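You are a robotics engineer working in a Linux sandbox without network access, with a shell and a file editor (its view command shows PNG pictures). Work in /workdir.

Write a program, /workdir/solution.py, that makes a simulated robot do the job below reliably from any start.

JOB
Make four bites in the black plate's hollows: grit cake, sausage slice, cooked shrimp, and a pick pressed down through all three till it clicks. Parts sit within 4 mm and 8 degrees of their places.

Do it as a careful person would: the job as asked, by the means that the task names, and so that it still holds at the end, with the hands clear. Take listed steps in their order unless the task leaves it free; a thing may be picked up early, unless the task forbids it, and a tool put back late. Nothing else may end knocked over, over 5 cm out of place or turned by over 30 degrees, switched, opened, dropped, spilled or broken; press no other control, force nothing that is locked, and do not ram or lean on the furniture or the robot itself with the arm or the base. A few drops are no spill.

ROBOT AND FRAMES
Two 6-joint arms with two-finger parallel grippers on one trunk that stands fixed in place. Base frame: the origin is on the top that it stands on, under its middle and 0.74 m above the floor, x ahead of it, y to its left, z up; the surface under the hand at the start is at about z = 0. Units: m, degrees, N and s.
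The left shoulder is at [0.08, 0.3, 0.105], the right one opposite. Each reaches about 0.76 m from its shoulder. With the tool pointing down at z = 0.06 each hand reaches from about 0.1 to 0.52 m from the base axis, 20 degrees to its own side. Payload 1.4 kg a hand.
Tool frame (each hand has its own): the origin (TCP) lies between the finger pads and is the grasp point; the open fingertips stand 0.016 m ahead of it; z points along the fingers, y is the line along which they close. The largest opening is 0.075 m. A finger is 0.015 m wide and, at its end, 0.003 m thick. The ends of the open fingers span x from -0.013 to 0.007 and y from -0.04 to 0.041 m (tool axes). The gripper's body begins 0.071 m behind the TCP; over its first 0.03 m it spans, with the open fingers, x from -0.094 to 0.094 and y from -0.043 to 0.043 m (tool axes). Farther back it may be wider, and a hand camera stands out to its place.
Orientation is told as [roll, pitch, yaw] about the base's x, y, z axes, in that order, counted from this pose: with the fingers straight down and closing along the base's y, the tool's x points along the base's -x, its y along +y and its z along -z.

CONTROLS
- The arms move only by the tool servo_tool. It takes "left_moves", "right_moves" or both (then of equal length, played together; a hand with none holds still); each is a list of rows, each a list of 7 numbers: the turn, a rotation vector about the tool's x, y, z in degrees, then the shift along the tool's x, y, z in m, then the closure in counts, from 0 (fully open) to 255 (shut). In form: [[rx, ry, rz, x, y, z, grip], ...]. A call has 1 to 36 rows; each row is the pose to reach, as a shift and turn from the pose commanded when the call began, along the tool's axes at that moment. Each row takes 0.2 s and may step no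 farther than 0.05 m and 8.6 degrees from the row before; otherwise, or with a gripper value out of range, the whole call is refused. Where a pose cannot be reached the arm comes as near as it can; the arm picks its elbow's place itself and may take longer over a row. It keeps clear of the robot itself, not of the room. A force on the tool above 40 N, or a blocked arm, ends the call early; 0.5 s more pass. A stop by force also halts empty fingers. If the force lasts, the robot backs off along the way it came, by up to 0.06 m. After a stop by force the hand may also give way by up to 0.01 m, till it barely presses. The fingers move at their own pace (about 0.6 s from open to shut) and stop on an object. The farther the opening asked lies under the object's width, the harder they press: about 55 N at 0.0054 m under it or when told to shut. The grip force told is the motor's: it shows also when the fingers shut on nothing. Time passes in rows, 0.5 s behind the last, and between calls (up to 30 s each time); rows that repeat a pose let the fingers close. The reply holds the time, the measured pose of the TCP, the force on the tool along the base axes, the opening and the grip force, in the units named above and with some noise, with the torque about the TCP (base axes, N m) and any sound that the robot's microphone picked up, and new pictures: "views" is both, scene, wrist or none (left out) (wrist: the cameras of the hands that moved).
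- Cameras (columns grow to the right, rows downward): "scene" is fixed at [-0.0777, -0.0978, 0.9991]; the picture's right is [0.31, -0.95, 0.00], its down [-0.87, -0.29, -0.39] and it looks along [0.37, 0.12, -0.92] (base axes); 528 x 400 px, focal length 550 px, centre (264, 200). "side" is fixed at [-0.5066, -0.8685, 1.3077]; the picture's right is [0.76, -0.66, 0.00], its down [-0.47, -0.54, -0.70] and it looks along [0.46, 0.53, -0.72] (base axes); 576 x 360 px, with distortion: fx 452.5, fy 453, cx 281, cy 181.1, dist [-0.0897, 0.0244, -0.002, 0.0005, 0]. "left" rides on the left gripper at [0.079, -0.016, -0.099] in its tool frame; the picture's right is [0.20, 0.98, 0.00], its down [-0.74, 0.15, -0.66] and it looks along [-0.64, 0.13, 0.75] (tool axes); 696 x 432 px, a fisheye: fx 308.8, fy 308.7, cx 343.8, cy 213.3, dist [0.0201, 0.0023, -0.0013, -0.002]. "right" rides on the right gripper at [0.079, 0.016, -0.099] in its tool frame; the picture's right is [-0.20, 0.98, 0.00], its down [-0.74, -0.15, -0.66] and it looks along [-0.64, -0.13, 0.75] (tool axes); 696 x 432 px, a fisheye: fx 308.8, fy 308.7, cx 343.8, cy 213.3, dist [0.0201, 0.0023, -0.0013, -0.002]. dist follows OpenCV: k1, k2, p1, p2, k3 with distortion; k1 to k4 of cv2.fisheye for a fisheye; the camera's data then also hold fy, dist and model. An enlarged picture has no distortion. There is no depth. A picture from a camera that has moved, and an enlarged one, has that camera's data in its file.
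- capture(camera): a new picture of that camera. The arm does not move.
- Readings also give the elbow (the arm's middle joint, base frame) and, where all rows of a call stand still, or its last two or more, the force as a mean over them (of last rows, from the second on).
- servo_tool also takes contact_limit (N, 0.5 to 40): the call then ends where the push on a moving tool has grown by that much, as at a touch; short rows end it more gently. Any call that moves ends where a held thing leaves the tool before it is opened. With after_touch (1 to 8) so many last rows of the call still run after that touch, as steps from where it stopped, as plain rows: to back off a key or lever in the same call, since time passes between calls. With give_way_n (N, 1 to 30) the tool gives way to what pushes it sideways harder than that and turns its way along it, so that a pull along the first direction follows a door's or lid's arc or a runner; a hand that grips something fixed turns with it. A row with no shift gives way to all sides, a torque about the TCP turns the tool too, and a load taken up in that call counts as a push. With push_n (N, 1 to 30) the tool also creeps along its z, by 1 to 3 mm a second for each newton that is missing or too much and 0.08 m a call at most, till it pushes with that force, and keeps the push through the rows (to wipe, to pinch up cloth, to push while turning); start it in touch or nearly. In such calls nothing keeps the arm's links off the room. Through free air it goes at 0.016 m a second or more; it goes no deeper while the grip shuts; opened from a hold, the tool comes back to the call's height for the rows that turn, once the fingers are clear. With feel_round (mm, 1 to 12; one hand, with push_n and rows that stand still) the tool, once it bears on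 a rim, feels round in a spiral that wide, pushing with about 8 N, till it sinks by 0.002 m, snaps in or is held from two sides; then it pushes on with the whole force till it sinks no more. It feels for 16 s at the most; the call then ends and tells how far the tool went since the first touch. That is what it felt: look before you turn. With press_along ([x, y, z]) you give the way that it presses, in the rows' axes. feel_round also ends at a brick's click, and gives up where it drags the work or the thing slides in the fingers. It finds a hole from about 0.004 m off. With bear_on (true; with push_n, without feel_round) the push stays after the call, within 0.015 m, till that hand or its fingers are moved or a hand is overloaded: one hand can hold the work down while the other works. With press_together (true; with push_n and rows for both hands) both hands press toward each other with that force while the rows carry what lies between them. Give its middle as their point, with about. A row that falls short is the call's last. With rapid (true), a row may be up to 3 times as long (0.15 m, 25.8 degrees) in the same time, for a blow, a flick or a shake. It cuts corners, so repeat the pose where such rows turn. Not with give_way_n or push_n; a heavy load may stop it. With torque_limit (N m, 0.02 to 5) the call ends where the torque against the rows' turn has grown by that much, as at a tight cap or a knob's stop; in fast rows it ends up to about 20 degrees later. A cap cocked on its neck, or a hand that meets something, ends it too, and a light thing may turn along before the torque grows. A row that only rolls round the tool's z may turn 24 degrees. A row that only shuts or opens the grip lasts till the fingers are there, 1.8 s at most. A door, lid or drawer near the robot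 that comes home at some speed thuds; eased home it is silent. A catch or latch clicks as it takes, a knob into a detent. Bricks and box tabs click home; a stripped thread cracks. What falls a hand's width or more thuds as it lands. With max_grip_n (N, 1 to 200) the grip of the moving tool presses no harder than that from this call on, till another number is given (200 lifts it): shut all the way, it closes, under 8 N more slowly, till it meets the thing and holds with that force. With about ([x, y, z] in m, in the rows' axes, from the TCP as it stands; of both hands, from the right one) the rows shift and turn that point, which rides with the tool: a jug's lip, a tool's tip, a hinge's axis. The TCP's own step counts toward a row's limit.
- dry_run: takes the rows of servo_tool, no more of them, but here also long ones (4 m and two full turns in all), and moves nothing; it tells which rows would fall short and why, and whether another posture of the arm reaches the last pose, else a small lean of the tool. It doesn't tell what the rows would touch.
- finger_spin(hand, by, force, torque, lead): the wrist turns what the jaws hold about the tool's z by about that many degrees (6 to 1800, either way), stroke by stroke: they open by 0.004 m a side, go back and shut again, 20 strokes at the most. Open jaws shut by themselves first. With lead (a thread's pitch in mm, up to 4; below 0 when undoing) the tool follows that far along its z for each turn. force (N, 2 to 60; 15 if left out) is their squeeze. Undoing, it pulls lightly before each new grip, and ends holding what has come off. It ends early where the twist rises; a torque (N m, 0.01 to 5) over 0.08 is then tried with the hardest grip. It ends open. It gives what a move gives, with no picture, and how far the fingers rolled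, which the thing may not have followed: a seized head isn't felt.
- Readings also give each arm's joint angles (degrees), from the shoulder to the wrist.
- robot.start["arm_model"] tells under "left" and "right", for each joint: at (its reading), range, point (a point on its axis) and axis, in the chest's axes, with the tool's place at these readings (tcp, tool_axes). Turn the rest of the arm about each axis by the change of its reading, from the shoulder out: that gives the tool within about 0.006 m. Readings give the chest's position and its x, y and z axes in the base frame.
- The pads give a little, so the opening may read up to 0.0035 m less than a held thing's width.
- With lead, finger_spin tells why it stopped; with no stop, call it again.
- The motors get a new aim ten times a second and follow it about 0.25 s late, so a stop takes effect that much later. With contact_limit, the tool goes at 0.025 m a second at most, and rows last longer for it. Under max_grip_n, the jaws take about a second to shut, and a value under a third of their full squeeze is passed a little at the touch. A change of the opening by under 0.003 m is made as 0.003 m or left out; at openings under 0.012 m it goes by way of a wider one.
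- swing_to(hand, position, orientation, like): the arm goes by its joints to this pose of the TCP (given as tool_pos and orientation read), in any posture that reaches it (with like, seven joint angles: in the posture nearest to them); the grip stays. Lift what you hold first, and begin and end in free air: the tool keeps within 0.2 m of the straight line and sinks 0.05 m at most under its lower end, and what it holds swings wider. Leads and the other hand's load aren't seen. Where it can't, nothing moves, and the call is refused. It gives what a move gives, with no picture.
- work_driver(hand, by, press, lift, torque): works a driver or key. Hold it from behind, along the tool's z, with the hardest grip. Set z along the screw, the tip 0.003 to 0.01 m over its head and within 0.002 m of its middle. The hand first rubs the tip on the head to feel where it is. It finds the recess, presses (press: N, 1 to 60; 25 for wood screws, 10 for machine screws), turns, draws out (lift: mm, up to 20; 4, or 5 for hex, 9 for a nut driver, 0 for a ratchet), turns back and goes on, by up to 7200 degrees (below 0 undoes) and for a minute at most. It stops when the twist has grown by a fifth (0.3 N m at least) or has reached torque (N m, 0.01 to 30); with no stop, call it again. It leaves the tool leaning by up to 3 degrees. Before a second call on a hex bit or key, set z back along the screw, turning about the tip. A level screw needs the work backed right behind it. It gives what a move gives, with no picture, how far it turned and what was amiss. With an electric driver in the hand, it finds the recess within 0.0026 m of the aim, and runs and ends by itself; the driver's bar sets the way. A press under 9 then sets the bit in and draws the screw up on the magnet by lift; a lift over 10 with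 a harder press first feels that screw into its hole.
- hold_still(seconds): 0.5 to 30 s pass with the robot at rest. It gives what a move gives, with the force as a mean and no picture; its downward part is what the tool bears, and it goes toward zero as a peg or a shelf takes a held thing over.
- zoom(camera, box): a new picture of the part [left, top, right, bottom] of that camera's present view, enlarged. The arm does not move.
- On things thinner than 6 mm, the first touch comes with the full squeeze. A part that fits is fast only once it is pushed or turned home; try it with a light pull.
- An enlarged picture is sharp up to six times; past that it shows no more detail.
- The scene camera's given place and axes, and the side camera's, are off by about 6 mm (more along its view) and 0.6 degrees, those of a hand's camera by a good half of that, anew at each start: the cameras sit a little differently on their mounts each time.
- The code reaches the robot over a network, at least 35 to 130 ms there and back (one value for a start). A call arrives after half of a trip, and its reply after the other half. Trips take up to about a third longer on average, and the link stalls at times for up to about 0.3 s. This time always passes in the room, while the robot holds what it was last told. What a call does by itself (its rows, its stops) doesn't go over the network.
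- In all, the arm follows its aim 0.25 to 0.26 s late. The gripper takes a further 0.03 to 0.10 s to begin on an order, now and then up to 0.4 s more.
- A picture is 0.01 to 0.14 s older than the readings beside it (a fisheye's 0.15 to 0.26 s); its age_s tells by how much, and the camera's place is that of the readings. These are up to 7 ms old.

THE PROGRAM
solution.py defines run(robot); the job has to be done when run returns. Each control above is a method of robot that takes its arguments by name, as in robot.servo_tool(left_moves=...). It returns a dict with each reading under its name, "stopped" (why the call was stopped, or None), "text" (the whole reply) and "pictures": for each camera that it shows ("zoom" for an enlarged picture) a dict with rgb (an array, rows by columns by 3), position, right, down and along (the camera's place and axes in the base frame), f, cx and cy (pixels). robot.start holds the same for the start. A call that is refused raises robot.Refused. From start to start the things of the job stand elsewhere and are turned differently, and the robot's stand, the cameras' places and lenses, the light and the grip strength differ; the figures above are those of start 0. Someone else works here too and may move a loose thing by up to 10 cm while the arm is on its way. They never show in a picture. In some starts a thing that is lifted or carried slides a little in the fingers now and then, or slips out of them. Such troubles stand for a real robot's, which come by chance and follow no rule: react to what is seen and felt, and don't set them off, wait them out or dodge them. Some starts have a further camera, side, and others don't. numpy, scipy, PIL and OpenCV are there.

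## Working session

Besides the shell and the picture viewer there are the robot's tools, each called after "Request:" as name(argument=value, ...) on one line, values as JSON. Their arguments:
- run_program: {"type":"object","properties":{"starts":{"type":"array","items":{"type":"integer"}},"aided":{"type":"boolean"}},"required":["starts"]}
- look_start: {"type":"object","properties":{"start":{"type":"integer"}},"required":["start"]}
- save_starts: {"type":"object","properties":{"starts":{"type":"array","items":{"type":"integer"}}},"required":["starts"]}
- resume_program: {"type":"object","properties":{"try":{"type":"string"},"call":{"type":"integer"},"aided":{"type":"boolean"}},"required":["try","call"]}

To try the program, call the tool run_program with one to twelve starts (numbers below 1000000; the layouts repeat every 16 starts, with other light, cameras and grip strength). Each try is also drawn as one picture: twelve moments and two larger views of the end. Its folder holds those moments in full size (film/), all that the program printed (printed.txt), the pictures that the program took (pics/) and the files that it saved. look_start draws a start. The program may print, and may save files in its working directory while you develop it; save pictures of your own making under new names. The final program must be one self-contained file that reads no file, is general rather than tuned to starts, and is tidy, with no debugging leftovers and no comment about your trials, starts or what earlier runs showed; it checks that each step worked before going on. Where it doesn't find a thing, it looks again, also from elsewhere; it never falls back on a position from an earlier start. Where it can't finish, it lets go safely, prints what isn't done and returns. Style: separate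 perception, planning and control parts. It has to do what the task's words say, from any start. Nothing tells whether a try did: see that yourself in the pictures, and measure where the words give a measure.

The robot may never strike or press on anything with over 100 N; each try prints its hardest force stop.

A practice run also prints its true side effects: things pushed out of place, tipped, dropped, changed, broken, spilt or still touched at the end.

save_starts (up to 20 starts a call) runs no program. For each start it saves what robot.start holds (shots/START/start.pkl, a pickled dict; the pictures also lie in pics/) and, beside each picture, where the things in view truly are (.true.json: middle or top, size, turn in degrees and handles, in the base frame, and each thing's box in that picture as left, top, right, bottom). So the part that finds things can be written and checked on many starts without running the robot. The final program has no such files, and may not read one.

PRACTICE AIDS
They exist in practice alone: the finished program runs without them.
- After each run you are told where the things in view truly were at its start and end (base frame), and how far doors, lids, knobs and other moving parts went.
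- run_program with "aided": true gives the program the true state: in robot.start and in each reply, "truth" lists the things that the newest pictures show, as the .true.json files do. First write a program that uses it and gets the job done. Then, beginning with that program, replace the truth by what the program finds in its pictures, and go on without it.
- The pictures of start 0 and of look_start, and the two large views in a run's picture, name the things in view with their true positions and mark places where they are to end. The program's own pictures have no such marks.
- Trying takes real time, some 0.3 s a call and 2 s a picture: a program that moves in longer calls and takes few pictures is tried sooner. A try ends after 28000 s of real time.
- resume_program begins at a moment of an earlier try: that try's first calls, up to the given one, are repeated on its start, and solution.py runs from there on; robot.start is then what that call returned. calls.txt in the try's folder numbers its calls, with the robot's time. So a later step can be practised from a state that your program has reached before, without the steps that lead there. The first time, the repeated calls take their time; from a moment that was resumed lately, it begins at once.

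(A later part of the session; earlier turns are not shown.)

Request:
run_program(starts=[15,26,36,27,31,21,28,29,33,34,37,38], aided=true)

```text
start 15: the program ran to its end; ended at 991 s after 785 calls; force stops 0; side effects: none; picture: runs/068_start15/film.png
truly, at the start (base frame, m): long stoneware plate middle [0.205, 0.079, 0.006], turned -84.0 degrees; grit cake middle [0.065, 0.465, 0.01], turned -43.0 degrees; sausage slice middle [-0.029, 0.32, 0.005], turned -78.0 degrees; cooked shrimp middle [0.367, 0.249, 0.011], turned -85.0 degrees; grit cake middle [0.238, 0.444, 0.01], turned -86.0 degrees; sausage slice middle [0.563, 0.392, 0.005], turned -164.0 degrees; cooked shrimp middle [0.361, 0.171, 0.011], turned 5.0 degrees; grit cake middle [0.298, 0.357, 0.01], turned 32.0 degrees; sausage slice middle [0.073, 0.116, 0.005], turned -66.0 degrees; cooked shrimp middle [0.354, 0.095, 0.011], turned 120.0 degrees; grit cake middle [0.354, 0.528, 0.01], turned -81.0 degrees; sausage slice middle [0.209, -0.22, 0.005], turned 180.0 degrees; cooked shrimp middle [0.346, 0.017, 0.011], turned -165.0 degrees; bamboo pick middle [0.314, -0.183, 0.044], turned -81.0 degrees; bamboo pick middle [0.36, -0.175, 0.044], turned -81.0 degrees; bamboo pick middle [0.405, -0.168, 0.044], turned -81.0 degrees
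truly, at the end (base frame, m): long stoneware plate middle [0.205, 0.079, 0.006], turned -84.0 degrees; grit cake middle [0.218, -0.039, 0.017], turned 147.0 degrees; sausage slice middle [0.201, 0.117, 0.032], turned -87.0 degrees; cooked shrimp middle [0.209, 0.037, 0.044], turned 35.0 degrees; grit cake middle [0.201, 0.118, 0.017], turned -170.0 degrees; sausage slice middle [0.192, 0.197, 0.032], turned -63.0 degrees; cooked shrimp middle [0.193, 0.197, 0.044], turned 35.0 degrees; grit cake middle [0.209, 0.038, 0.017], turned -5.0 degrees; sausage slice middle [0.218, -0.039, 0.032], turned -86.0 degrees; cooked shrimp middle [0.2, 0.115, 0.044], turned 34.0 degrees; grit cake middle [0.192, 0.197, 0.017], turned -85.0 degrees; sausage slice middle [0.209, 0.038, 0.032], turned -114.0 degrees; cooked shrimp middle [0.218, -0.039, 0.044], turned 35.0 degrees; bamboo pick middle [0.192, 0.197, 0.05], turned -35.0 degrees; bamboo pick middle [0.218, -0.039, 0.05], turned -45.0 degrees; bamboo pick middle [0.209, 0.038, 0.05], turned -39.0 degrees
  !! 339 358.6 servo_tool ["left hand out of reach, approached as far as the arm can: row 4 (row 4: the arm would meet the robot's body; short by 0.009 m and 0.0 degrees)"] None
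Setback: the left arm stopped: out of reach.
  !! 418 456.3 servo_tool [] stopped in row 3 (left hand): the held thing left the tool; 
  !! 575 688.9 servo_tool [] stopped in row 3 (right hand): the held thing left the tool;
  !! 631 769.0 servo_tool [] stopped in row 3 (left hand): the held thing left the tool; 
  !! 658 804.9 servo_tool [] stopped in row 3 (left hand): the held thing left the tool; 
Bite 1: done.
Bite 2: done.
Bite 3: done.
Bite 4: done.
calls 785 clock 988.5 real 1549 cpu 87

start 26: the program ran to its end; ended at 840 s after 591 calls; force stops 0; side effects: none; picture: runs/068_start26/film.png
truly, at the start (base frame, m): long stoneware plate middle [0.312, 0.102, 0.006], turned -91.0 degrees; grit cake middle [0.12, 0.061, 0.01], turned -157.0 degrees; sausage slice middle [0.499, 0.37, 0.005], turned 165.0 degrees; cooked shrimp middle [0.435, 0.238, 0.011], turned -72.0 degrees; grit cake middle [0.608, 0.382, 0.01], turned -63.0 degrees; sausage slice middle [0.373, 0.441, 0.005], turned 173.0 degrees; cooked shrimp middle [0.448, 0.161, 0.011], turned 18.0 degrees; grit cake middle [0.207, 0.198, 0.01], turned -53.0 degrees; sausage slice middle [0.137, -0.172, 0.005], turned 26.0 degrees; cooked shrimp middle [0.458, 0.085, 0.011], turned 133.0 degrees; grit cake middle [0.305, 0.363, 0.01], turned -21.0 degrees; sausage slice middle [0.182, -0.04, 0.005], turned 154.0 degrees; cooked shrimp middle [0.469, 0.008, 0.011], turned -152.0 degrees; bamboo pick middle [0.36, -0.175, 0.044], turned -79.0 degrees; bamboo pick middle [0.405, -0.166, 0.044], turned -79.0 degrees; bamboo pick middle [0.45, -0.157, 0.044], turned -79.0 degrees
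truly, at the end (base frame, m): long stoneware plate middle [0.312, 0.102, 0.006], turned -91.0 degrees; grit cake middle [0.309, -0.017, 0.017], turned 166.0 degrees; sausage slice middle [0.31, 0.061, 0.032], turned 128.0 degrees; cooked shrimp middle [0.313, 0.138, 0.044], turned 30.0 degrees; grit cake middle [0.313, 0.219, 0.017], turned -33.0 degrees; sausage slice middle [0.313, 0.219, 0.032], turned 131.0 degrees; cooked shrimp middle [0.312, 0.062, 0.044], turned 28.0 degrees; grit cake middle [0.313, 0.138, 0.017], turned -58.0 degrees; sausage slice middle [0.309, -0.017, 0.032], turned 35.0 degrees; cooked shrimp middle [0.316, 0.217, 0.044], turned 28.0 degrees; grit cake middle [0.311, 0.062, 0.017], turned -62.0 degrees; sausage slice middle [0.313, 0.138, 0.032], turned -166.0 degrees; cooked shrimp middle [0.311, -0.016, 0.044], turned 27.0 degrees; bamboo pick middle [0.313, 0.219, 0.05], turned -34.0 degrees; bamboo pick middle [0.311, 0.062, 0.05], turned -47.0 degrees; bamboo pick middle [0.309, -0.017, 0.05], turned -51.0 degrees
  !! 199 294.6 servo_tool [] stopped in row 3 (left hand): the held thing left the tool; 
  !! 227 332.1 servo_tool [] stopped in row 3 (left hand): the held thing left the tool; 
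  !! 287 414.4 servo_tool [] stopped in row 3 (left hand): the held thing left the tool; 
  !! 385 549.8 servo_tool [] stopped in row 3 (left hand): the held thing left the tool; 
  !! 411 583.0 servo_tool [] stopped in row 3 (left hand): the held thing left the tool; 
  !! 439 622.9 servo_tool [] stopped in row 3 (left hand): the held thing left the tool; 
Bite 1: done.
Bite 2: done.
Bite 3: done.
Bite 4: done.
calls 591 clock 837.2 real 1225 cpu 45

start 36: the program ran to its end; ended at 892 s after 655 calls; force stops 0; side effects: none; picture: runs/068_start36/film.png
truly, at the start (base frame, m): long stoneware plate middle [0.293, -0.161, 0.006], turned -91.0 degrees; grit cake middle [0.462, 0.164, 0.01], turned 90.0 degrees; sausage slice middle [0.093, 0.03, 0.005], turned 29.0 degrees; cooked shrimp middle [0.463, -0.081, 0.011], turned -85.0 degrees; grit cake middle [0.079, -0.107, 0.01], turned -98.0 degrees; sausage slice middle [0.336, 0.057, 0.005], turned 68.0 degrees; cooked shrimp middle [0.458, -0.159, 0.011], turned 5.0 degrees; grit cake middle [0.607, 0.098, 0.01], turned 66.0 degrees; sausage slice middle [0.256, -0.571, 0.005], turned 0.0 degrees; cooked shrimp middle [0.451, -0.235, 0.011], turned 120.0 degrees; grit cake middle [0.34, 0.175, 0.01], turned -27.0 degrees; sausage slice middle [0.615, -0.477, 0.005], turned 44.0 degrees; cooked shrimp middle [0.444, -0.313, 0.011], turned -165.0 degrees; bamboo pick middle [0.319, -0.491, 0.044], turned -101.0 degrees; bamboo pick middle [0.364, -0.5, 0.044], turned -101.0 degrees; bamboo pick middle [0.409, -0.509, 0.044], turned -101.0 degrees
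truly, at the end (base frame, m): long stoneware plate middle [0.293, -0.161, 0.006], turned -91.0 degrees; grit cake middle [0.295, -0.044, 0.017], turned 54.0 degrees; sausage slice middle [0.294, -0.125, 0.032], turned 11.0 degrees; cooked shrimp middle [0.292, -0.204, 0.044], turned 29.0 degrees; grit cake middle [0.288, -0.279, 0.017], turned -110.0 degrees; sausage slice middle [0.292, -0.202, 0.032], turned 41.0 degrees; cooked shrimp middle [0.295, -0.123, 0.044], turned 27.0 degrees; grit cake middle [0.292, -0.202, 0.017], turned 49.0 degrees; sausage slice middle [0.289, -0.279, 0.032], turned 68.0 degrees; cooked shrimp middle [0.29, -0.279, 0.044], turned 27.0 degrees; grit cake middle [0.295, -0.124, 0.017], turned -65.0 degrees; sausage slice middle [0.294, -0.045, 0.032], turned 61.0 degrees; cooked shrimp middle [0.295, -0.046, 0.044], turned 27.0 degrees; bamboo pick middle [0.292, -0.202, 0.05], turned -45.0 degrees; bamboo pick middle [0.288, -0.279, 0.05], turned -64.0 degrees; bamboo pick middle [0.295, -0.044, 0.05], turned -25.0 degrees
  !! 332 439.2 servo_tool [] stopped in row 3 (right hand): the held thing left the tool;
  !! 468 634.1 servo_tool [] stopped in row 3 (right hand): the held thing left the tool;
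Setback: a shrimp is no longer where it was.
Bite 1: done.
Bite 2: done.
Bite 3: done.
Bite 4: done.
calls 655 clock 888.4 real 1361 cpu 60

start 27: the program ran to its end; ended at 1000 s after 671 calls; force stops 0; side effects: none; picture: runs/068_start27/film.png
truly, at the start (base frame, m): long stoneware plate middle [0.297, -0.121, 0.006], turned -91.0 degrees; grit cake middle [0.072, 0.121, 0.01], turned 5.0 degrees; sausage slice middle [0.257, 0.2, 0.005], turned 128.0 degrees; cooked shrimp middle [0.474, 0.054, 0.011], turned -89.0 degrees; grit cake middle [0.465, 0.225, 0.01], turned -17.0 degrees; sausage slice middle [0.363, 0.315, 0.005], turned -137.0 degrees; cooked shrimp middle [0.462, -0.023, 0.011], turned 1.0 degrees; grit cake middle [0.188, -0.139, 0.01], turned -38.0 degrees; sausage slice middle [0.132, -0.38, 0.005], turned 30.0 degrees; cooked shrimp middle [0.449, -0.099, 0.011], turned 116.0 degrees; grit cake middle [0.169, 0.206, 0.01], turned 176.0 degrees; sausage slice middle [0.43, -0.505, 0.005], turned 161.0 degrees; cooked shrimp middle [0.435, -0.176, 0.011], turned -169.0 degrees; bamboo pick middle [0.243, -0.406, 0.044], turned -88.0 degrees; bamboo pick middle [0.289, -0.404, 0.044], turned -88.0 degrees; bamboo pick middle [0.335, -0.403, 0.044], turned -88.0 degrees
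truly, at the end (base frame, m): long stoneware plate middle [0.297, -0.121, 0.006], turned -91.0 degrees; grit cake middle [0.298, -0.085, 0.017], turned -4.0 degrees; sausage slice middle [0.297, -0.085, 0.032], turned 132.0 degrees; cooked shrimp middle [0.298, -0.084, 0.044], turned 27.0 degrees; grit cake middle [0.295, -0.162, 0.017], turned -70.0 degrees; sausage slice middle [0.299, -0.005, 0.032], turned -155.0 degrees; cooked shrimp middle [0.295, -0.162, 0.044], turned 28.0 degrees; grit cake middle [0.294, -0.24, 0.017], turned -66.0 degrees; sausage slice middle [0.294, -0.241, 0.032], turned -8.0 degrees; cooked shrimp middle [0.294, -0.239, 0.044], turned 27.0 degrees; grit cake middle [0.299, -0.005, 0.017], turned 139.0 degrees; sausage slice middle [0.296, -0.162, 0.032], turned -146.0 degrees; cooked shrimp middle [0.299, -0.006, 0.044], turned 28.0 degrees; bamboo pick middle [0.294, -0.24, 0.05], turned -34.0 degrees; bamboo pick middle [0.299, -0.005, 0.05], turned -21.0 degrees; bamboo pick middle [0.295, -0.162, 0.05], turned -28.0 degrees
  !! 221 326.1 servo_tool [] stopped in row 3 (right hand): the held thing left the tool;
Setback: a sausage slice is no longer where it was.
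  !! 472 707.9 servo_tool [] stopped in row 3 (right hand): the held thing left the tool;
Bite 1: done.
Bite 2: done.
Bite 3: done.
Bite 4: done.
calls 671 clock 996.0 real 1484 cpu 53

start 31: the program ran to its end; ended at 1188 s after 845 calls; force stops 0; side effects: none; picture: runs/068_start31/film.png
truly, at the start (base frame, m): long stoneware plate middle [0.205, 0.079, 0.006], turned -84.0 degrees; grit cake middle [0.065, 0.465, 0.01], turned -43.0 degrees; sausage slice middle [-0.029, 0.32, 0.005], turned -78.0 degrees; cooked shrimp middle [0.367, 0.249, 0.011], turned -85.0 degrees; grit cake middle [0.238, 0.444, 0.01], turned -86.0 degrees; sausage slice middle [0.563, 0.392, 0.005], turned -164.0 degrees; cooked shrimp middle [0.361, 0.171, 0.011], turned 5.0 degrees; grit cake middle [0.298, 0.357, 0.01], turned 32.0 degrees; sausage slice middle [0.073, 0.116, 0.005], turned -66.0 degrees; cooked shrimp middle [0.354, 0.095, 0.011], turned 120.0 degrees; grit cake middle [0.354, 0.528, 0.01], turned -81.0 degrees; sausage slice middle [0.209, -0.22, 0.005], turned 180.0 degrees; cooked shrimp middle [0.346, 0.017, 0.011], turned -165.0 degrees; bamboo pick middle [0.314, -0.183, 0.044], turned -81.0 degrees; bamboo pick middle [0.36, -0.175, 0.044], turned -81.0 degrees; bamboo pick middle [0.405, -0.168, 0.044], turned -81.0 degrees
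truly, at the end (base frame, m): long stoneware plate middle [0.205, 0.079, 0.006], turned -84.0 degrees; grit cake middle [0.208, 0.038, 0.017], turned -108.0 degrees; sausage slice middle [0.2, 0.116, 0.032], turned -78.0 degrees; cooked shrimp middle [0.209, 0.038, 0.044], turned 37.0 degrees; grit cake middle [0.216, -0.039, 0.017], turned 175.0 degrees; sausage slice middle [0.191, 0.197, 0.032], turned -50.0 degrees; cooked shrimp middle [0.192, 0.197, 0.044], turned 37.0 degrees; grit cake middle [0.201, 0.116, 0.017], turned 3.0 degrees; sausage slice middle [0.217, -0.039, 0.032], turned -91.0 degrees; cooked shrimp middle [0.2, 0.117, 0.044], turned 35.0 degrees; grit cake middle [0.191, 0.197, 0.017], turned -91.0 degrees; sausage slice middle [0.209, 0.037, 0.032], turned -112.0 degrees; cooked shrimp middle [0.217, -0.04, 0.044], turned 35.0 degrees; bamboo pick middle [0.191, 0.197, 0.05], turned -31.0 degrees; bamboo pick middle [0.201, 0.116, 0.05], turned 5.0 degrees; bamboo pick middle [0.216, -0.039, 0.05], turned -45.0 degrees
Setback: a grit cake is no longer where it was.
  !! 329 409.8 servo_tool [] stopped in row 3 (left hand): the held thing left the tool; 
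  !! 368 470.7 servo_tool [] stopped in row 3 (left hand): the held thing left the tool; 
  !! 395 505.3 servo_tool [] stopped in row 3 (left hand): the held thing left the tool; 
  !! 401 512.5 servo_tool [] stopped in row 3 (left hand): the held thing left the tool; 
  !! 529 706.5 servo_tool ["left hand out of reach, approached as far as the arm can: row 4 (row 4: the arm would meet the robot's body; short by 0.009 m and 0.0 degrees)"] None
Setback: the left arm stopped: out of reach.
  !! 644 871.2 servo_tool [] stopped in row 3 (right hand): the held thing left the tool;
  !! 708 974.6 servo_tool [] stopped in row 3 (left hand): the held thing left the tool; 
Bite 1: done.
Bite 2: done.
Bite 3: done.
Bite 4: done.
calls 845 clock 1184.2 real 1756 cpu 89

start 21: the program ran to its end; ended at 871 s after 582 calls; force stops 0; side effects: none; picture: runs/068_start21/film.png
truly, at the start (base frame, m): long stoneware plate middle [0.312, 0.075, 0.006], turned -94.0 degrees; grit cake middle [0.478, 0.521, 0.01], turned 174.0 degrees; sausage slice middle [0.158, 0.228, 0.005], turned -21.0 degrees; cooked shrimp middle [0.438, 0.217, 0.011], turned -80.0 degrees; grit cake middle [0.301, 0.412, 0.01], turned 65.0 degrees; sausage slice middle [0.486, 0.404, 0.005], turned 121.0 degrees; cooked shrimp middle [0.438, 0.14, 0.011], turned 10.0 degrees; grit cake middle [0.398, 0.388, 0.01], turned -44.0 degrees; sausage slice middle [0.202, -0.014, 0.005], turned 130.0 degrees; cooked shrimp middle [0.437, 0.063, 0.011], turned 125.0 degrees; grit cake middle [0.192, 0.356, 0.01], turned 161.0 degrees; sausage slice middle [0.543, -0.212, 0.005], turned -157.0 degrees; cooked shrimp middle [0.436, -0.016, 0.011], turned -160.0 degrees; bamboo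 pick middle [0.331, -0.147, 0.044], turned -106.0 degrees; bamboo pick middle [0.375, -0.16, 0.044], turned -106.0 degrees; bamboo pick middle [0.419, -0.173, 0.044], turned -106.0 degrees
truly, at the end (base frame, m): long stoneware plate middle [0.312, 0.075, 0.006], turned -94.0 degrees; grit cake middle [0.303, -0.04, 0.017], turned 33.0 degrees; sausage slice middle [0.319, 0.193, 0.032], turned -101.0 degrees; cooked shrimp middle [0.319, 0.193, 0.044], turned 26.0 degrees; grit cake middle [0.309, 0.034, 0.017], turned -1.0 degrees; sausage slice middle [0.314, 0.111, 0.032], turned 71.0 degrees; cooked shrimp middle [0.308, 0.034, 0.044], turned 25.0 degrees; grit cake middle [0.314, 0.112, 0.017], turned -89.0 degrees; sausage slice middle [0.308, 0.034, 0.032], turned 119.0 degrees; cooked shrimp middle [0.316, 0.112, 0.044], turned 25.0 degrees; grit cake middle [0.318, 0.193, 0.017], turned 45.0 degrees; sausage slice middle [0.303, -0.041, 0.032], turned 77.0 degrees; cooked shrimp middle [0.304, -0.043, 0.044], turned 25.0 degrees; bamboo pick middle [0.318, 0.193, 0.05], turned -45.0 degrees; bamboo pick middle [0.303, -0.04, 0.05], turned -89.0 degrees; bamboo pick middle [0.309, 0.034, 0.05], turned -75.0 degrees
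  !! 244 358.4 servo_tool [] stopped in row 3 (left hand): the held thing left the tool; 
  !! 309 455.7 servo_tool [] stopped in row 3 (left hand): the held thing left the tool; 
  !! 343 506.6 servo_tool [] stopped in row 3 (right hand): the held thing left the tool;
  !! 430 641.0 servo_tool [] stopped in row 3 (left hand): the held thing left the tool; 
Bite 1: done.
Bite 2: done.
Bite 3: done.
Bite 4: done.
calls 582 clock 867.3 real 1302 cpu 53

start 28: the program ran to its end; ended at 810 s after 550 calls; force stops 0; side effects: none; picture: runs/068_start28/film.png
truly, at the start (base frame, m): long stoneware plate middle [0.201, 0.051, 0.006], turned 122.0 degrees; grit cake middle [0.201, 0.282, 0.01], turned -52.0 degrees; sausage slice middle [0.524, 0.362, 0.005], turned 37.0 degrees; cooked shrimp middle [0.445, 0.225, 0.011], turned -82.0 degrees; grit cake middle [0.4, 0.477, 0.01], turned -151.0 degrees; sausage slice middle [0.282, 0.459, 0.005], turned 41.0 degrees; cooked shrimp middle [0.444, 0.147, 0.011], turned 8.0 degrees; grit cake middle [0.376, 0.344, 0.01], turned 67.0 degrees; sausage slice middle [0.528, -0.187, 0.005], turned -36.0 degrees; cooked shrimp middle [0.44, 0.07, 0.011], turned 123.0 degrees; grit cake middle [0.601, 0.357, 0.01], turned -169.0 degrees; sausage slice middle [0.172, -0.156, 0.005], turned -130.0 degrees; cooked shrimp middle [0.437, -0.008, 0.011], turned -162.0 degrees; bamboo pick middle [0.311, -0.186, 0.044], turned -89.0 degrees; bamboo pick middle [0.357, -0.186, 0.044], turned -89.0 degrees; bamboo pick middle [0.403, -0.185, 0.044], turned -89.0 degrees
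truly, at the end (base frame, m): long stoneware plate middle [0.201, 0.051, 0.006], turned 122.0 degrees; grit cake middle [0.182, 0.082, 0.017], turned -140.0 degrees; sausage slice middle [0.139, 0.153, 0.032], turned -66.0 degrees; cooked shrimp middle [0.14, 0.151, 0.044], turned 64.0 degrees; grit cake middle [0.222, 0.017, 0.017], turned 139.0 degrees; sausage slice middle [0.181, 0.082, 0.032], turned -54.0 degrees; cooked shrimp middle [0.263, -0.05, 0.044], turned 60.0 degrees; grit cake middle [0.261, -0.051, 0.017], turned -3.0 degrees; sausage slice middle [0.222, 0.017, 0.032], turned -1.0 degrees; cooked shrimp middle [0.182, 0.082, 0.044], turned 61.0 degrees; grit cake middle [0.139, 0.152, 0.017], turned 9.0 degrees; sausage slice middle [0.262, -0.051, 0.032], turned -115.0 degrees; cooked shrimp middle [0.221, 0.015, 0.044], turned 61.0 degrees; bamboo pick middle [0.139, 0.152, 0.05], turned -59.0 degrees; bamboo pick middle [0.222, 0.017, 0.05], turned -46.0 degrees; bamboo pick middle [0.182, 0.082, 0.05], turned -36.0 degrees
  !! 223 328.1 servo_tool [] stopped in row 3 (left hand): the held thing left the tool; 
  !! 405 600.0 servo_tool [] stopped in row 3 (left hand): the held thing left the tool; 
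Bite 1: done.
Bite 2: done.
Bite 3: done.
Bite 4: done.
calls 550 clock 807.5 real 1205 cpu 43

start 29: the program ran to its end; ended at 824 s after 570 calls; force stops 0; side effects: none; picture: runs/068_start29/film.png
truly, at the start (base frame, m): long stoneware plate middle [0.291, -0.115, 0.006], turned -86.0 degrees; grit cake middle [0.2, 0.246, 0.01], turned -44.0 degrees; sausage slice middle [0.308, 0.132, 0.005], turned 93.0 degrees; cooked shrimp middle [0.445, 0.098, 0.011], turned -76.0 degrees; grit cake middle [0.111, 0.131, 0.01], turned -89.0 degrees; sausage slice middle [0.409, 0.255, 0.005], turned 70.0 degrees; cooked shrimp middle [0.452, 0.02, 0.011], turned 14.0 degrees; grit cake middle [0.202, 0.147, 0.01], turned 37.0 degrees; sausage slice middle [0.235, -0.38, 0.005], turned -64.0 degrees; cooked shrimp middle [0.457, -0.057, 0.011], turned 129.0 degrees; grit cake middle [0.481, 0.328, 0.01], turned 83.0 degrees; sausage slice middle [0.176, -0.067, 0.005], turned 162.0 degrees; cooked shrimp middle [0.462, -0.135, 0.011], turned -156.0 degrees; bamboo pick middle [0.349, -0.361, 0.044], turned -118.0 degrees; bamboo pick middle [0.39, -0.383, 0.044], turned -118.0 degrees; bamboo pick middle [0.431, -0.404, 0.044], turned -118.0 degrees
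truly, at the end (base frame, m): long stoneware plate middle [0.291, -0.115, 0.006], turned -86.0 degrees; grit cake middle [0.282, 0.001, 0.017], turned -147.0 degrees; sausage slice middle [0.287, -0.076, 0.032], turned 65.0 degrees; cooked shrimp middle [0.287, -0.077, 0.044], turned 32.0 degrees; grit cake middle [0.292, -0.155, 0.017], turned -103.0 degrees; sausage slice middle [0.282, 0.001, 0.032], turned 28.0 degrees; cooked shrimp middle [0.297, -0.231, 0.044], turned 34.0 degrees; grit cake middle [0.297, -0.233, 0.017], turned 2.0 degrees; sausage slice middle [0.291, -0.155, 0.032], turned -42.0 degrees; cooked shrimp middle [0.292, -0.156, 0.044], turned 31.0 degrees; grit cake middle [0.287, -0.076, 0.017], turned 70.0 degrees; sausage slice middle [0.297, -0.232, 0.032], turned 122.0 degrees; cooked shrimp middle [0.282, 0.001, 0.044], turned 32.0 degrees; bamboo pick middle [0.287, -0.076, 0.05], turned -65.0 degrees; bamboo pick middle [0.282, 0.001, 0.05], turned -63.0 degrees; bamboo pick middle [0.297, -0.233, 0.05], turned -86.0 degrees
  !! 221 340.7 servo_tool [] stopped in row 3 (right hand): the held thing left the tool;
  !! 281 428.9 servo_tool [] stopped in row 3 (right hand): the held thing left the tool;
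  !! 287 435.5 servo_tool [] stopped in row 3 (right hand): the held thing left the tool;
  !! 317 469.9 servo_tool [] stopped in row 3 (right hand): the held thing left the tool;
  !! 343 500.5 servo_tool [] stopped in row 3 (right hand): the held thing left the tool;
  !! 399 580.0 servo_tool [] stopped in row 3 (left hand): the held thing left the tool; 
  !! 456 666.7 servo_tool [] stopped in row 3 (right hand): the held thing left the tool;
Bite 1: done.
Bite 2: done.
Bite 3: done.
Bite 4: done.
calls 570 clock 821.0 real 1266 cpu 44

start 33: the program ran to its end; ended at 741 s after 517 calls; force stops 0; side effects: none; picture: runs/068_start33/film.png
truly, at the start (base frame, m): long stoneware plate middle [0.271, -0.075, 0.006], turned -92.0 degrees; grit cake middle [0.065, 0.146, 0.01], turned -45.0 degrees; sausage slice middle [0.392, 0.276, 0.005], turned -129.0 degrees; cooked shrimp middle [0.406, 0.034, 0.011], turned -75.0 degrees; grit cake middle [0.284, 0.254, 0.01], turned 34.0 degrees; sausage slice middle [0.477, 0.253, 0.005], turned -11.0 degrees; cooked shrimp middle [0.415, -0.044, 0.011], turned 15.0 degrees; grit cake middle [0.405, 0.159, 0.01], turned 113.0 degrees; sausage slice middle [0.13, -0.066, 0.005], turned -106.0 degrees; cooked shrimp middle [0.421, -0.12, 0.011], turned 130.0 degrees; grit cake middle [0.137, 0.037, 0.01], turned -50.0 degrees; sausage slice middle [0.137, -0.161, 0.005], turned -157.0 degrees; cooked shrimp middle [0.428, -0.198, 0.011], turned -155.0 degrees; bamboo pick middle [0.245, -0.339, 0.044], turned -98.0 degrees; bamboo pick middle [0.291, -0.345, 0.044], turned -98.0 degrees; bamboo pick middle [0.337, -0.352, 0.044], turned -98.0 degrees
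truly, at the end (base frame, m): long stoneware plate middle [0.271, -0.075, 0.006], turned -92.0 degrees; grit cake middle [0.268, -0.116, 0.017], turned -103.0 degrees; sausage slice middle [0.276, 0.041, 0.032], turned -173.0 degrees; cooked shrimp middle [0.273, -0.038, 0.044], turned 27.0 degrees; grit cake middle [0.276, 0.041, 0.017], turned 1.0 degrees; sausage slice middle [0.271, -0.037, 0.032], turned -76.0 degrees; cooked shrimp middle [0.265, -0.194, 0.044], turned 26.0 degrees; grit cake middle [0.271, -0.037, 0.017], turned 80.0 degrees; sausage slice middle [0.268, -0.116, 0.032], turned -134.0 degrees; cooked shrimp middle [0.27, -0.115, 0.044], turned 27.0 degrees; grit cake middle [0.266, -0.194, 0.017], turned -99.0 degrees; sausage slice middle [0.265, -0.194, 0.032], turned -161.0 degrees; cooked shrimp middle [0.275, 0.04, 0.044], turned 27.0 degrees; bamboo pick middle [0.271, -0.037, 0.05], turned -31.0 degrees; bamboo pick middle [0.266, -0.194, 0.05], turned -61.0 degrees; bamboo pick middle [0.268, -0.116, 0.05], turned -51.0 degrees
  !! 183 264.1 servo_tool [] stopped in row 3 (left hand): the held thing left the tool; 
  !! 214 310.8 servo_tool [] stopped in row 3 (right hand): the held thing left the tool;
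  !! 348 501.2 servo_tool [] stopped in row 3 (left hand): the held thing left the tool; 
  !! 403 581.3 servo_tool [] stopped in row 3 (right hand): the held thing left the tool;
Bite 1: done.
Bite 2: done.
Bite 3: done.
Bite 4: done.
calls 517 clock 737.7 real 1139 cpu 42

start 34: the program ran to its end; ended at 825 s after 610 calls; force stops 0; side effects: none; picture: runs/068_start34/film.png
truly, at the start (base frame, m): long stoneware plate middle [0.306, 0.217, 0.006], turned 85.0 degrees; grit cake middle [0.326, 0.456, 0.01], turned -145.0 degrees; sausage slice middle [0.413, 0.502, 0.005], turned 13.0 degrees; cooked shrimp middle [0.441, 0.272, 0.011], turned -74.0 degrees; grit cake middle [0.108, 0.49, 0.01], turned -94.0 degrees; sausage slice middle [0.501, 0.574, 0.005], turned 38.0 degrees; cooked shrimp middle [0.45, 0.194, 0.011], turned 16.0 degrees; grit cake middle [0.162, 0.168, 0.01], turned 36.0 degrees; sausage slice middle [0.16, 0.247, 0.005], turned 80.0 degrees; cooked shrimp middle [0.458, 0.118, 0.011], turned 131.0 degrees; grit cake middle [0.159, 0.343, 0.01], turned 119.0 degrees; sausage slice middle [0.249, -0.028, 0.005], turned 10.0 degrees; cooked shrimp middle [0.466, 0.04, 0.011], turned -154.0 degrees; bamboo pick middle [0.381, -0.082, 0.044], turned -89.0 degrees; bamboo pick middle [0.427, -0.081, 0.044], turned -89.0 degrees; bamboo pick middle [0.473, -0.08, 0.044], turned -89.0 degrees
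truly, at the end (base frame, m): long stoneware plate middle [0.306, 0.217, 0.006], turned 85.0 degrees; grit cake middle [0.299, 0.1, 0.017], turned 120.0 degrees; sausage slice middle [0.299, 0.099, 0.032], turned -33.0 degrees; cooked shrimp middle [0.305, 0.178, 0.044], turned 25.0 degrees; grit cake middle [0.315, 0.335, 0.017], turned 170.0 degrees; sausage slice middle [0.315, 0.334, 0.032], turned 13.0 degrees; cooked shrimp middle [0.314, 0.333, 0.044], turned 25.0 degrees; grit cake middle [0.302, 0.177, 0.017], turned 1.0 degrees; sausage slice middle [0.308, 0.255, 0.032], turned 19.0 degrees; cooked shrimp middle [0.308, 0.256, 0.044], turned 24.0 degrees; grit cake middle [0.307, 0.255, 0.017], turned 37.0 degrees; sausage slice middle [0.303, 0.178, 0.032], turned 15.0 degrees; cooked shrimp middle [0.298, 0.097, 0.044], turned 25.0 degrees; bamboo pick middle [0.307, 0.255, 0.05], turned -75.0 degrees; bamboo pick middle [0.315, 0.335, 0.05], turned -61.0 degrees; bamboo pick middle [0.299, 0.1, 0.05], turned -58.0 degrees
  !! 262 342.7 servo_tool [] stopped in row 3 (left hand): the held thing left the tool; 
  !! 291 381.1 servo_tool [] stopped in row 3 (left hand): the held thing left the tool; 
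  !! 346 455.3 servo_tool [] stopped in row 3 (left hand): the held thing left the tool; 
  !! 377 493.3 servo_tool [] stopped in row 3 (left hand): the held thing left the tool; 
  !! 408 530.9 servo_tool [] stopped in row 3 (left hand): the held thing left the tool; 
  !! 437 570.7 servo_tool [] stopped in row 3 (left hand): the held thing left the tool; 
Bite 1: done.
Bite 2: done.
Bite 3: done.
Bite 4: done.
calls 610 clock 821.8 real 1301 cpu 65

start 37: the program ran to its end; ended at 852 s after 587 calls; force stops 0; side effects: none; picture: runs/068_start37/film.png
truly, at the start (base frame, m): long stoneware plate middle [0.312, 0.075, 0.006], turned -94.0 degrees; grit cake middle [0.478, 0.521, 0.01], turned 174.0 degrees; sausage slice middle [0.158, 0.228, 0.005], turned -21.0 degrees; cooked shrimp middle [0.438, 0.217, 0.011], turned -80.0 degrees; grit cake middle [0.301, 0.412, 0.01], turned 65.0 degrees; sausage slice middle [0.486, 0.404, 0.005], turned 121.0 degrees; cooked shrimp middle [0.438, 0.14, 0.011], turned 10.0 degrees; grit cake middle [0.398, 0.388, 0.01], turned -44.0 degrees; sausage slice middle [0.202, -0.014, 0.005], turned 130.0 degrees; cooked shrimp middle [0.437, 0.063, 0.011], turned 125.0 degrees; grit cake middle [0.192, 0.356, 0.01], turned 161.0 degrees; sausage slice middle [0.543, -0.212, 0.005], turned -157.0 degrees; cooked shrimp middle [0.436, -0.016, 0.011], turned -160.0 degrees; bamboo pick middle [0.331, -0.147, 0.044], turned -106.0 degrees; bamboo pick middle [0.375, -0.16, 0.044], turned -106.0 degrees; bamboo pick middle [0.419, -0.173, 0.044], turned -106.0 degrees
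truly, at the end (base frame, m): long stoneware plate middle [0.312, 0.075, 0.006], turned -94.0 degrees; grit cake middle [0.319, 0.192, 0.017], turned 63.0 degrees; sausage slice middle [0.319, 0.192, 0.032], turned -111.0 degrees; cooked shrimp middle [0.32, 0.191, 0.044], turned 25.0 degrees; grit cake middle [0.308, 0.034, 0.017], turned 30.0 degrees; sausage slice middle [0.314, 0.114, 0.032], turned 95.0 degrees; cooked shrimp middle [0.314, 0.114, 0.044], turned 25.0 degrees; grit cake middle [0.314, 0.114, 0.017], turned -75.0 degrees; sausage slice middle [0.308, 0.034, 0.032], turned 116.0 degrees; cooked shrimp middle [0.307, 0.033, 0.044], turned 26.0 degrees; grit cake middle [0.303, -0.043, 0.017], turned 38.0 degrees; sausage slice middle [0.303, -0.042, 0.032], turned 80.0 degrees; cooked shrimp middle [0.306, -0.042, 0.044], turned 26.0 degrees; bamboo pick middle [0.319, 0.192, 0.05], turned -68.0 degrees; bamboo pick middle [0.314, 0.114, 0.05], turned -74.0 degrees; bamboo pick middle [0.308, 0.034, 0.05], turned -84.0 degrees
Setback: a grit cake is no longer where it was.
  !! 218 298.4 servo_tool [] stopped in row 3 (left hand): the held thing left the tool; 
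  !! 312 435.6 servo_tool [] stopped in row 3 (left hand): the held thing left the tool; 
Bite 1: done.
Bite 2: done.
Bite 3: done.
Bite 4: done.
calls 587 clock 848.5 real 1320 cpu 48

start 38: the program ran to its end; ended at 911 s after 611 calls; force stops 0; side effects: none; picture: runs/068_start38/film.png
truly, at the start (base frame, m): long stoneware plate middle [0.323, 0.121, 0.006], turned -87.0 degrees; grit cake middle [0.352, 0.468, 0.01], turned -82.0 degrees; sausage slice middle [0.211, 0.14, 0.005], turned 175.0 degrees; cooked shrimp middle [0.446, 0.221, 0.011], turned -76.0 degrees; grit cake middle [0.513, 0.355, 0.01], turned 136.0 degrees; sausage slice middle [0.427, 0.53, 0.005], turned 27.0 degrees; cooked shrimp middle [0.452, 0.143, 0.011], turned 14.0 degrees; grit cake middle [0.181, 0.289, 0.01], turned 118.0 degrees; sausage slice middle [0.171, 0.039, 0.005], turned -54.0 degrees; cooked shrimp middle [0.457, 0.067, 0.011], turned 129.0 degrees; grit cake middle [0.393, 0.385, 0.01], turned 123.0 degrees; sausage slice middle [0.161, -0.149, 0.005], turned -114.0 degrees; cooked shrimp middle [0.462, -0.011, 0.011], turned -156.0 degrees; bamboo pick middle [0.305, -0.151, 0.044], turned -75.0 degrees; bamboo pick middle [0.349, -0.139, 0.044], turned -75.0 degrees; bamboo pick middle [0.393, -0.127, 0.044], turned -75.0 degrees
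truly, at the end (base frame, m): long stoneware plate middle [0.323, 0.121, 0.006], turned -87.0 degrees; grit cake middle [0.323, 0.161, 0.017], turned -135.0 degrees; sausage slice middle [0.323, 0.16, 0.032], turned -169.0 degrees; cooked shrimp middle [0.325, 0.083, 0.044], turned 32.0 degrees; grit cake middle [0.329, 0.002, 0.017], turned 122.0 degrees; sausage slice middle [0.316, 0.237, 0.032], turned 5.0 degrees; cooked shrimp middle [0.318, 0.236, 0.044], turned 32.0 degrees; grit cake middle [0.325, 0.081, 0.017], turned 39.0 degrees; sausage slice middle [0.326, 0.082, 0.032], turned -27.0 degrees; cooked shrimp middle [0.328, 0.001, 0.044], turned 31.0 degrees; grit cake middle [0.316, 0.237, 0.017], turned 101.0 degrees; sausage slice middle [0.328, 0.002, 0.032], turned -107.0 degrees; cooked shrimp middle [0.323, 0.159, 0.044], turned 31.0 degrees; bamboo pick middle [0.316, 0.237, 0.05], turned -28.0 degrees; bamboo pick middle [0.323, 0.161, 0.05], turned -46.0 degrees; bamboo pick middle [0.329, 0.002, 0.05], turned -58.0 degrees
  !! 224 320.6 servo_tool [] stopped in row 3 (left hand): the held thing left the tool; 
  !! 383 553.1 servo_tool [] stopped in row 3 (left hand): the held thing left the tool; 
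  !! 479 710.6 servo_tool [] stopped in row 3 (left hand): the held thing left the tool; 
Bite 1: done.
Bite 2: done.
Bite 3: done.
Bite 4: done.
calls 611 clock 907.6 real 1352 cpu 45
```

```bash
cd /workdir && cat dev/trace.py; cat dev/log.py; ls runs/068_start15; cat tmp/held2.py
```

```text
# ---- dev trace
import sys
_KN={'grit cake':CAKE,'sausage slice':SAUSAGE,'cooked shrimp':SHRIMP,'bamboo pick':PICK}
_U=np.array([1e3,1e3,1e3,1/DEG,1/DEG,1/DEG]);_G={}
def _f(x,n=1): return '['+' '.join('%.*f'%(n,v) for v in np.ravel(x))+']'
def P(*a):
    open('trace.txt','a').write('%d %.0f '%(_G['r'].n,_G['r'].clock)+' '.join(map(str,a))+'\n')
def _keep(tag,view,**k):
    LOG.append(dict(tag=tag,n=_G['r'].n,pose=view.pose,hidden=np.packbits(view.hidden),truth=_G['r'].truth,**k))
def _wrapf(name,after):
    f=globals()[name]
    def g(*a,**k):
        r=f(*a,**k);after(r,*a,**k);return r
    globals()[name]=g
def _wrapm(cls,name,after=None,before=None):
    f=getattr(cls,name)
    def g(*a,**k):
        if before: before(*a,**k)
        r=f(*a,**k)
        if after: after(r,*a,**k)
        return r
    setattr(cls,name,g)
def _true(kind,pose):
    """truth of the nearest such part relative to the true plate, in my plate frame; and mine"""
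    T=_G['r'].truth;W=_G['job'].world
    if not T or W.plate is None: return ''
    for t in T:
        if 'plate' in t['name']: _G['plate']=level([*t['centre'][:2],0],(t['yaw']%180-180)*DEG)
    C=[t for t in T if _KN.get(t['name']) is kind]
    if not C or 'plate' not in _G: return ''
    mine=inverse(W.plate)@pose;loc=[apply(inverse(_G['plate']),[*t['centre'][:2],t['foot_top_z'][0]]) for t in C];i=np.argmin([np.linalg.norm(l-origin(mine)) for l in loc])
    return 'vs true %s tilt %s'%(_f((origin(mine)-loc[i])*1e3),C[i].get('tilt'))+(' yaw %.0f'%(wrap(heading(mine)-C[i]['yaw']*DEG+heading(_G['plate']))/DEG) if kind is SHRIMP else '')
def _mp(r,view,part,reach,*a,**k):
    if reach==0.008 and r.score<0.6: return
    P('  measure',part.kind.name[:4],_f(origin(r.pose),3),'d',_f((difference(r.pose,part.pose)*_U)[[0,1,2,5]]),'sup %.2f'%r.score,'cand %.2f'%part.score,_true(r.kind,r.pose));_keep('part',view,kind=part.kind.name,prior=part.pose,reach=reach,result=r.pose,score=r.score)
def _mh(r,view,part,tool,opening):
    P('  held',part.kind.name[:4],'d(tool)',_f(difference(inverse(tool)@r.pose,inverse(tool)@part.pose)*_U),'sup %.2f'%r.score,'tilt %.1f'%(tilt(r.pose)/DEG),'grip %.1f'%max(a.squeeze for a in _G['job'].arms),_true(r.kind,r.pose));_keep('held',view,kind=part.kind.name,prior=part.pose,tool=tool,opening=opening,result=r.pose,score=r.score)
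def _ml(r,view,plate):
    P('  plate d',_f(difference(r.pose,plate)*_U),'sup %.2f'%r.support);_keep('plate',view,prior=plate,result=r.pose)
_wrapf('measure_part',_mp);_wrapf('measure_held',_mh);_wrapf('measure_plate',_ml)
_wrapf('calibrate',lambda r,s,K,m,p,l:P('calib',_f(r[2]),'plate d',_f(difference(r[1],p)*_U),'off',_f(K.offsets/DEG)))
_wrapm(Arm,'settle',lambda r,a,*b,**k:P('  settle',_f(r*_U),'calls',_G['r'].n-_G['n0']),lambda *a,**k:_G.update(n0=_G['r'].n))
def _fo(r,a,*b,**k):
    if _G.get('settling') and len(b[0]): _G['hist'].append((_f((a.aim-a.angles)/DEG,2),_f((b[0][-1]-a.angles)/DEG,2),_f(a.way,0),_f(_G['r'].last[a.name+'_ft_force'])))
_wrapm(Arm,'follow',_fo)
def _se(r,a,*b,**k):
    _G['settling']=False
    if len(_G['hist'])>6:
        P('     angles',_f(a.angles/DEG,0))
        for h in _G['hist']: P('     aim-read %s goal-read %s way %s F %s'%h)
_wrapm(Arm,'settle',_se,lambda *a,**k:_G.update(settling=True,hist=[]))
_wrapm(Arm,'first_barred',lambda r,a,q:r is None or P('  BARRED',a.name,r,'of',len(q),_f(q[r]/DEG,0),'%.3f'%a.opening))
_wrapm(Arm,'snapshot',lambda r,a:a.calibrated or LOG.append(dict(tag='cal',n=_G['r'].n,arm=a.name,angles=r.angles,opening=r.opening,mount=a.mount,plate=_G['job'].world.plate)))
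_wrapm(Arm,'slide',lambda r,a,t,*s:s and P('  slide',_f(difference(a.tool,t)*_U)))
_wrapm(Arm,'close',lambda r,a,f,*b:P('  shut %.4f %.1f N asked %.4f'%(a.opening,a.squeeze,f),'stop' if a.aim is None else ''))
_wrapm(Arm,'take_aim',lambda r,a:origin(a.tool)[2]<0.1 and P('  take aim',_f(difference(a.tool,_G['t0'])*_U)),lambda a:_G.update(t0=a.tool))
_wrapm(Arm,'press',lambda r,a,t,f:P('  press',r,_f(difference(a.tool,t)*_U),'calls',_G['r'].n-_G['n0']),lambda a,t,f:(_G.update(n0=_G['r'].n),P('  before press',_f(difference(a.tool,t)*_U))))
_wrapm(Job,'choose',lambda m,*a:P('MOVE',m.part.kind.name,m.arm.name,_f(origin(m.part.pose),3),'->',m.hollow if m.spot is None else _f(origin(m.spot),3),'cost %.1f lean %.0f'%(m.cost,np.arccos(np.clip(-m.grip[2,2],-1,1))/DEG*np.sign(m.grip[2,0]+1e-9))))
def _sv(r,j):
    W=j.world;P('survey plate',_f(origin(W.plate),3),'%.1f'%(heading(W.plate)/DEG),'card',_f(origin(W.card),3),[sum(p.kind is k for p in W.loose) for k in KINDS],'spots',len(W.spots))
    cv2.imwrite('clutter%d.png'%_G['r'].n,np.uint8(np.clip(128+W.clutter*2000,0,255)).T[::-1,::-1])
_wrapm(Job,'survey',_sv)
def _acc(r,w,part,h):
    p=inverse(w.site(h))@part.pose
    P('PLACED' if r else 'LEFT LOOSE',part.kind.name,h,_f(origin(p)*1e3),'%.1f'%((heading(p)-SHRIMP_TURN)/DEG) if part.kind is SHRIMP else '')
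_wrapm(World,'accept',_acc)
def _gc(j):
    if j.move: P('  get clear holding',j.move.part.kind.name,'opening %.4f'%j.move.arm.opening,'tool',_f(origin(j.move.arm.tool),3))
_wrapm(Job,'get_clear',None,_gc)
def _tr(r,j):
    for t in _G['r'].truth or []:
        if t['name'] in _KN and (t.get('tilt') or 0)>3: P('  TILTED',t['name'],_f(t['centre'],3),'foot/top',_f(t['foot_top_z'],3),'tilt',t.get('tilt'))
    P('  bites',[len(b) for b in j.world.bites],'strays',[(p.kind.name,_f(origin(p.pose),3)) for p in j.world.strays()])
_wrapm(Job,'survey',_tr)
_wrapm(Job,'__init__',lambda r,j,robot:(_G.update(job=j),LOG.append(dict(tag='start',n=0,start={k:v for k,v in robot.start.items() if k!='pictures'}))))
_si=Setback.__init__
def _sb(s,m): _si(s,m);_G['settling']=False;sys._getframe(2).f_code.co_name=='set_fingers' or P(type(s).__name__.upper(),m.replace('\n',' ')[:200])
Setback.__init__=_sb
_run=run
def run(robot):
    _G['r']=r=Spy(robot);t0=time.time()
    try: _run(r)
    except Exception: traceback.print_exc();P(traceback.format_exc())
    finally: save();print('calls',r.n,'clock',r.clock,'real %.0f cpu %.0f'%(time.time()-t0,time.process_time()))
MOST_SETBACKS=8


# ---- dev
import pickle, time, os, traceback
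np.set_printoptions(suppress=True, linewidth=200, precision=3)
LOG = []
class Spy:
    def __init__(s, robot):
        s.r = robot; s.start = robot.start; s.Refused = robot.Refused; s.clock = 0; s.truth = robot.start.get('truth'); s.n = 0; s.last = robot.start
    def __getattr__(s, name):
        f = getattr(s.r, name)
        def call(**k):
            r = f(**k); s.n += 1; s.clock = r.get('clock', s.clock); s.last = r
            if r.get('truth'): s.truth = r['truth']
            x = [x for x in r['text'].split('\n') if not x.startswith(('left_', 'right_', 'chest', 'clock', 'taken')) and 'joints allow' not in x and 'times;' not in x and 'stops so far' not in x and not x.startswith('stopped in')]
            if (x and x != ['heard: snap'] or r['stopped']) and name != 'dry_run': print('  !!', s.n, s.clock, name, str(x)[:150], str(r['stopped'])[:60])
            return r
        return call
def save(): pickle.dump(LOG, open('log.pkl', 'wb'))
calls.txt
clutter27.png
clutter371.png
clutter785.png
film
film.png
log.pkl
pics
printed.txt
solution.py
trace.txt
import glob,re,sys,numpy as np
S={};G={};free=[]
for f in glob.glob('/workdir/runs/%s*/trace.txt'%sys.argv[1]):
    L=open(f).read().split('\n');kind=None;last=None;n=0
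    for i,l in enumerate(L):
        w=l.split()
        if 'MOVE' in l: kind=w[3][:4];n=0
        if ' shut ' in l:
            last=float(w[4]);n+=1
            if last<0.9: free.append(last)
        if ' held ' in l and 'd(tool)' in l and 'left the fingers' not in L[i+1]:
            m=re.search(r'sup ([\d.]+) tilt [\d.]+ grip ([-\d.]+)',l);S.setdefault(kind,[]).append(float(m[1]))
            if last: G.setdefault(kind,[]).append((last,float(m[2]),n));last=None
for k in S: print(k,len(S[k]),np.percentile(S[k],[0,2,10,50]).round(2))
for k in G:
    g=np.array(G[k]);print(k,len(g),'final squeeze',np.percentile(g[:,0],[0,5,25,50,75,95,100]).round(1),'after lift',np.percentile(g[:,1],[0,5,25,50]).round(1),'closes',np.bincount(g[:,2].astype(int)))
    if k in('saus','shri'): print('   regrasped',np.sort(g[g[:,2]>2,0]))
print(np.unique(free,return_counts=True))
```

```bash
cd /workdir && for d in runs/068_start*; do echo "== $d"; f=$(find $d -name trace.txt | head -1); grep -E "SETBACK|NOWAY|BARRED|TILTED" $f | cut -c1-170 | head -14; done
```

```text
== runs/068_start15
334 353   BARRED left 2 of 3 [-165 -12 132 78 -11 26] 0.056
334 353 NOWAY the left arm would meet the robot's body
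339 359 SETBACK the left arm stopped: out of reach
341 359   BARRED left 0 of 4 [-156 -6 126 86 -14 25] 0.056
== runs/068_start21
== runs/068_start26
== runs/068_start27
310 471 SETBACK a sausage slice is no longer where it was
369 546   BARRED right 2 of 3 [-60 -1 124 77 5 -13] 0.056
369 546 NOWAY the right arm would meet the robot's body
373 552   BARRED right 0 of 3 [-37 -33 137 71 4 39] 0.056
373 552 NOWAY the right arm would meet the robot's body
377 558   BARRED right 0 of 3 [-56 -12 129 74 3 -17] 0.056
377 558 NOWAY the right arm would meet the robot's body
381 565   BARRED right 0 of 3 [-7 -11 133 75 -12 41] 0.056
381 565 NOWAY the right arm would meet the robot's body
385 569   BARRED right 0 of 3 [-31 -25 135 72 0 37] 0.056
385 569 NOWAY the right arm would meet the robot's body
389 575   BARRED right 1 of 3 [-68 7 121 80 8 -14] 0.056
389 575 NOWAY the right arm would meet the robot's body
393 583   BARRED right 0 of 3 [3 -6 134 76 -17 40] 0.056
== runs/068_start28
== runs/068_start29
== runs/068_start31
207 249 SETBACK a grit cake is no longer where it was
524 702   BARRED left 2 of 3 [-165 -12 132 78 -11 25] 0.056
524 702 NOWAY the left arm would meet the robot's body
529 706 SETBACK the left arm stopped: out of reach
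531 707   BARRED left 0 of 4 [-156 -7 126 86 -14 25] 0.056
785 1096 NOWAY the pick did not go home
== runs/068_start33
== runs/068_start34
== runs/068_start36
515 696 SETBACK a shrimp is no longer where it was
== runs/068_start37
78 113 SETBACK a grit cake is no longer where it was
== runs/068_start38
586 870 NOWAY the pick did not go home
```

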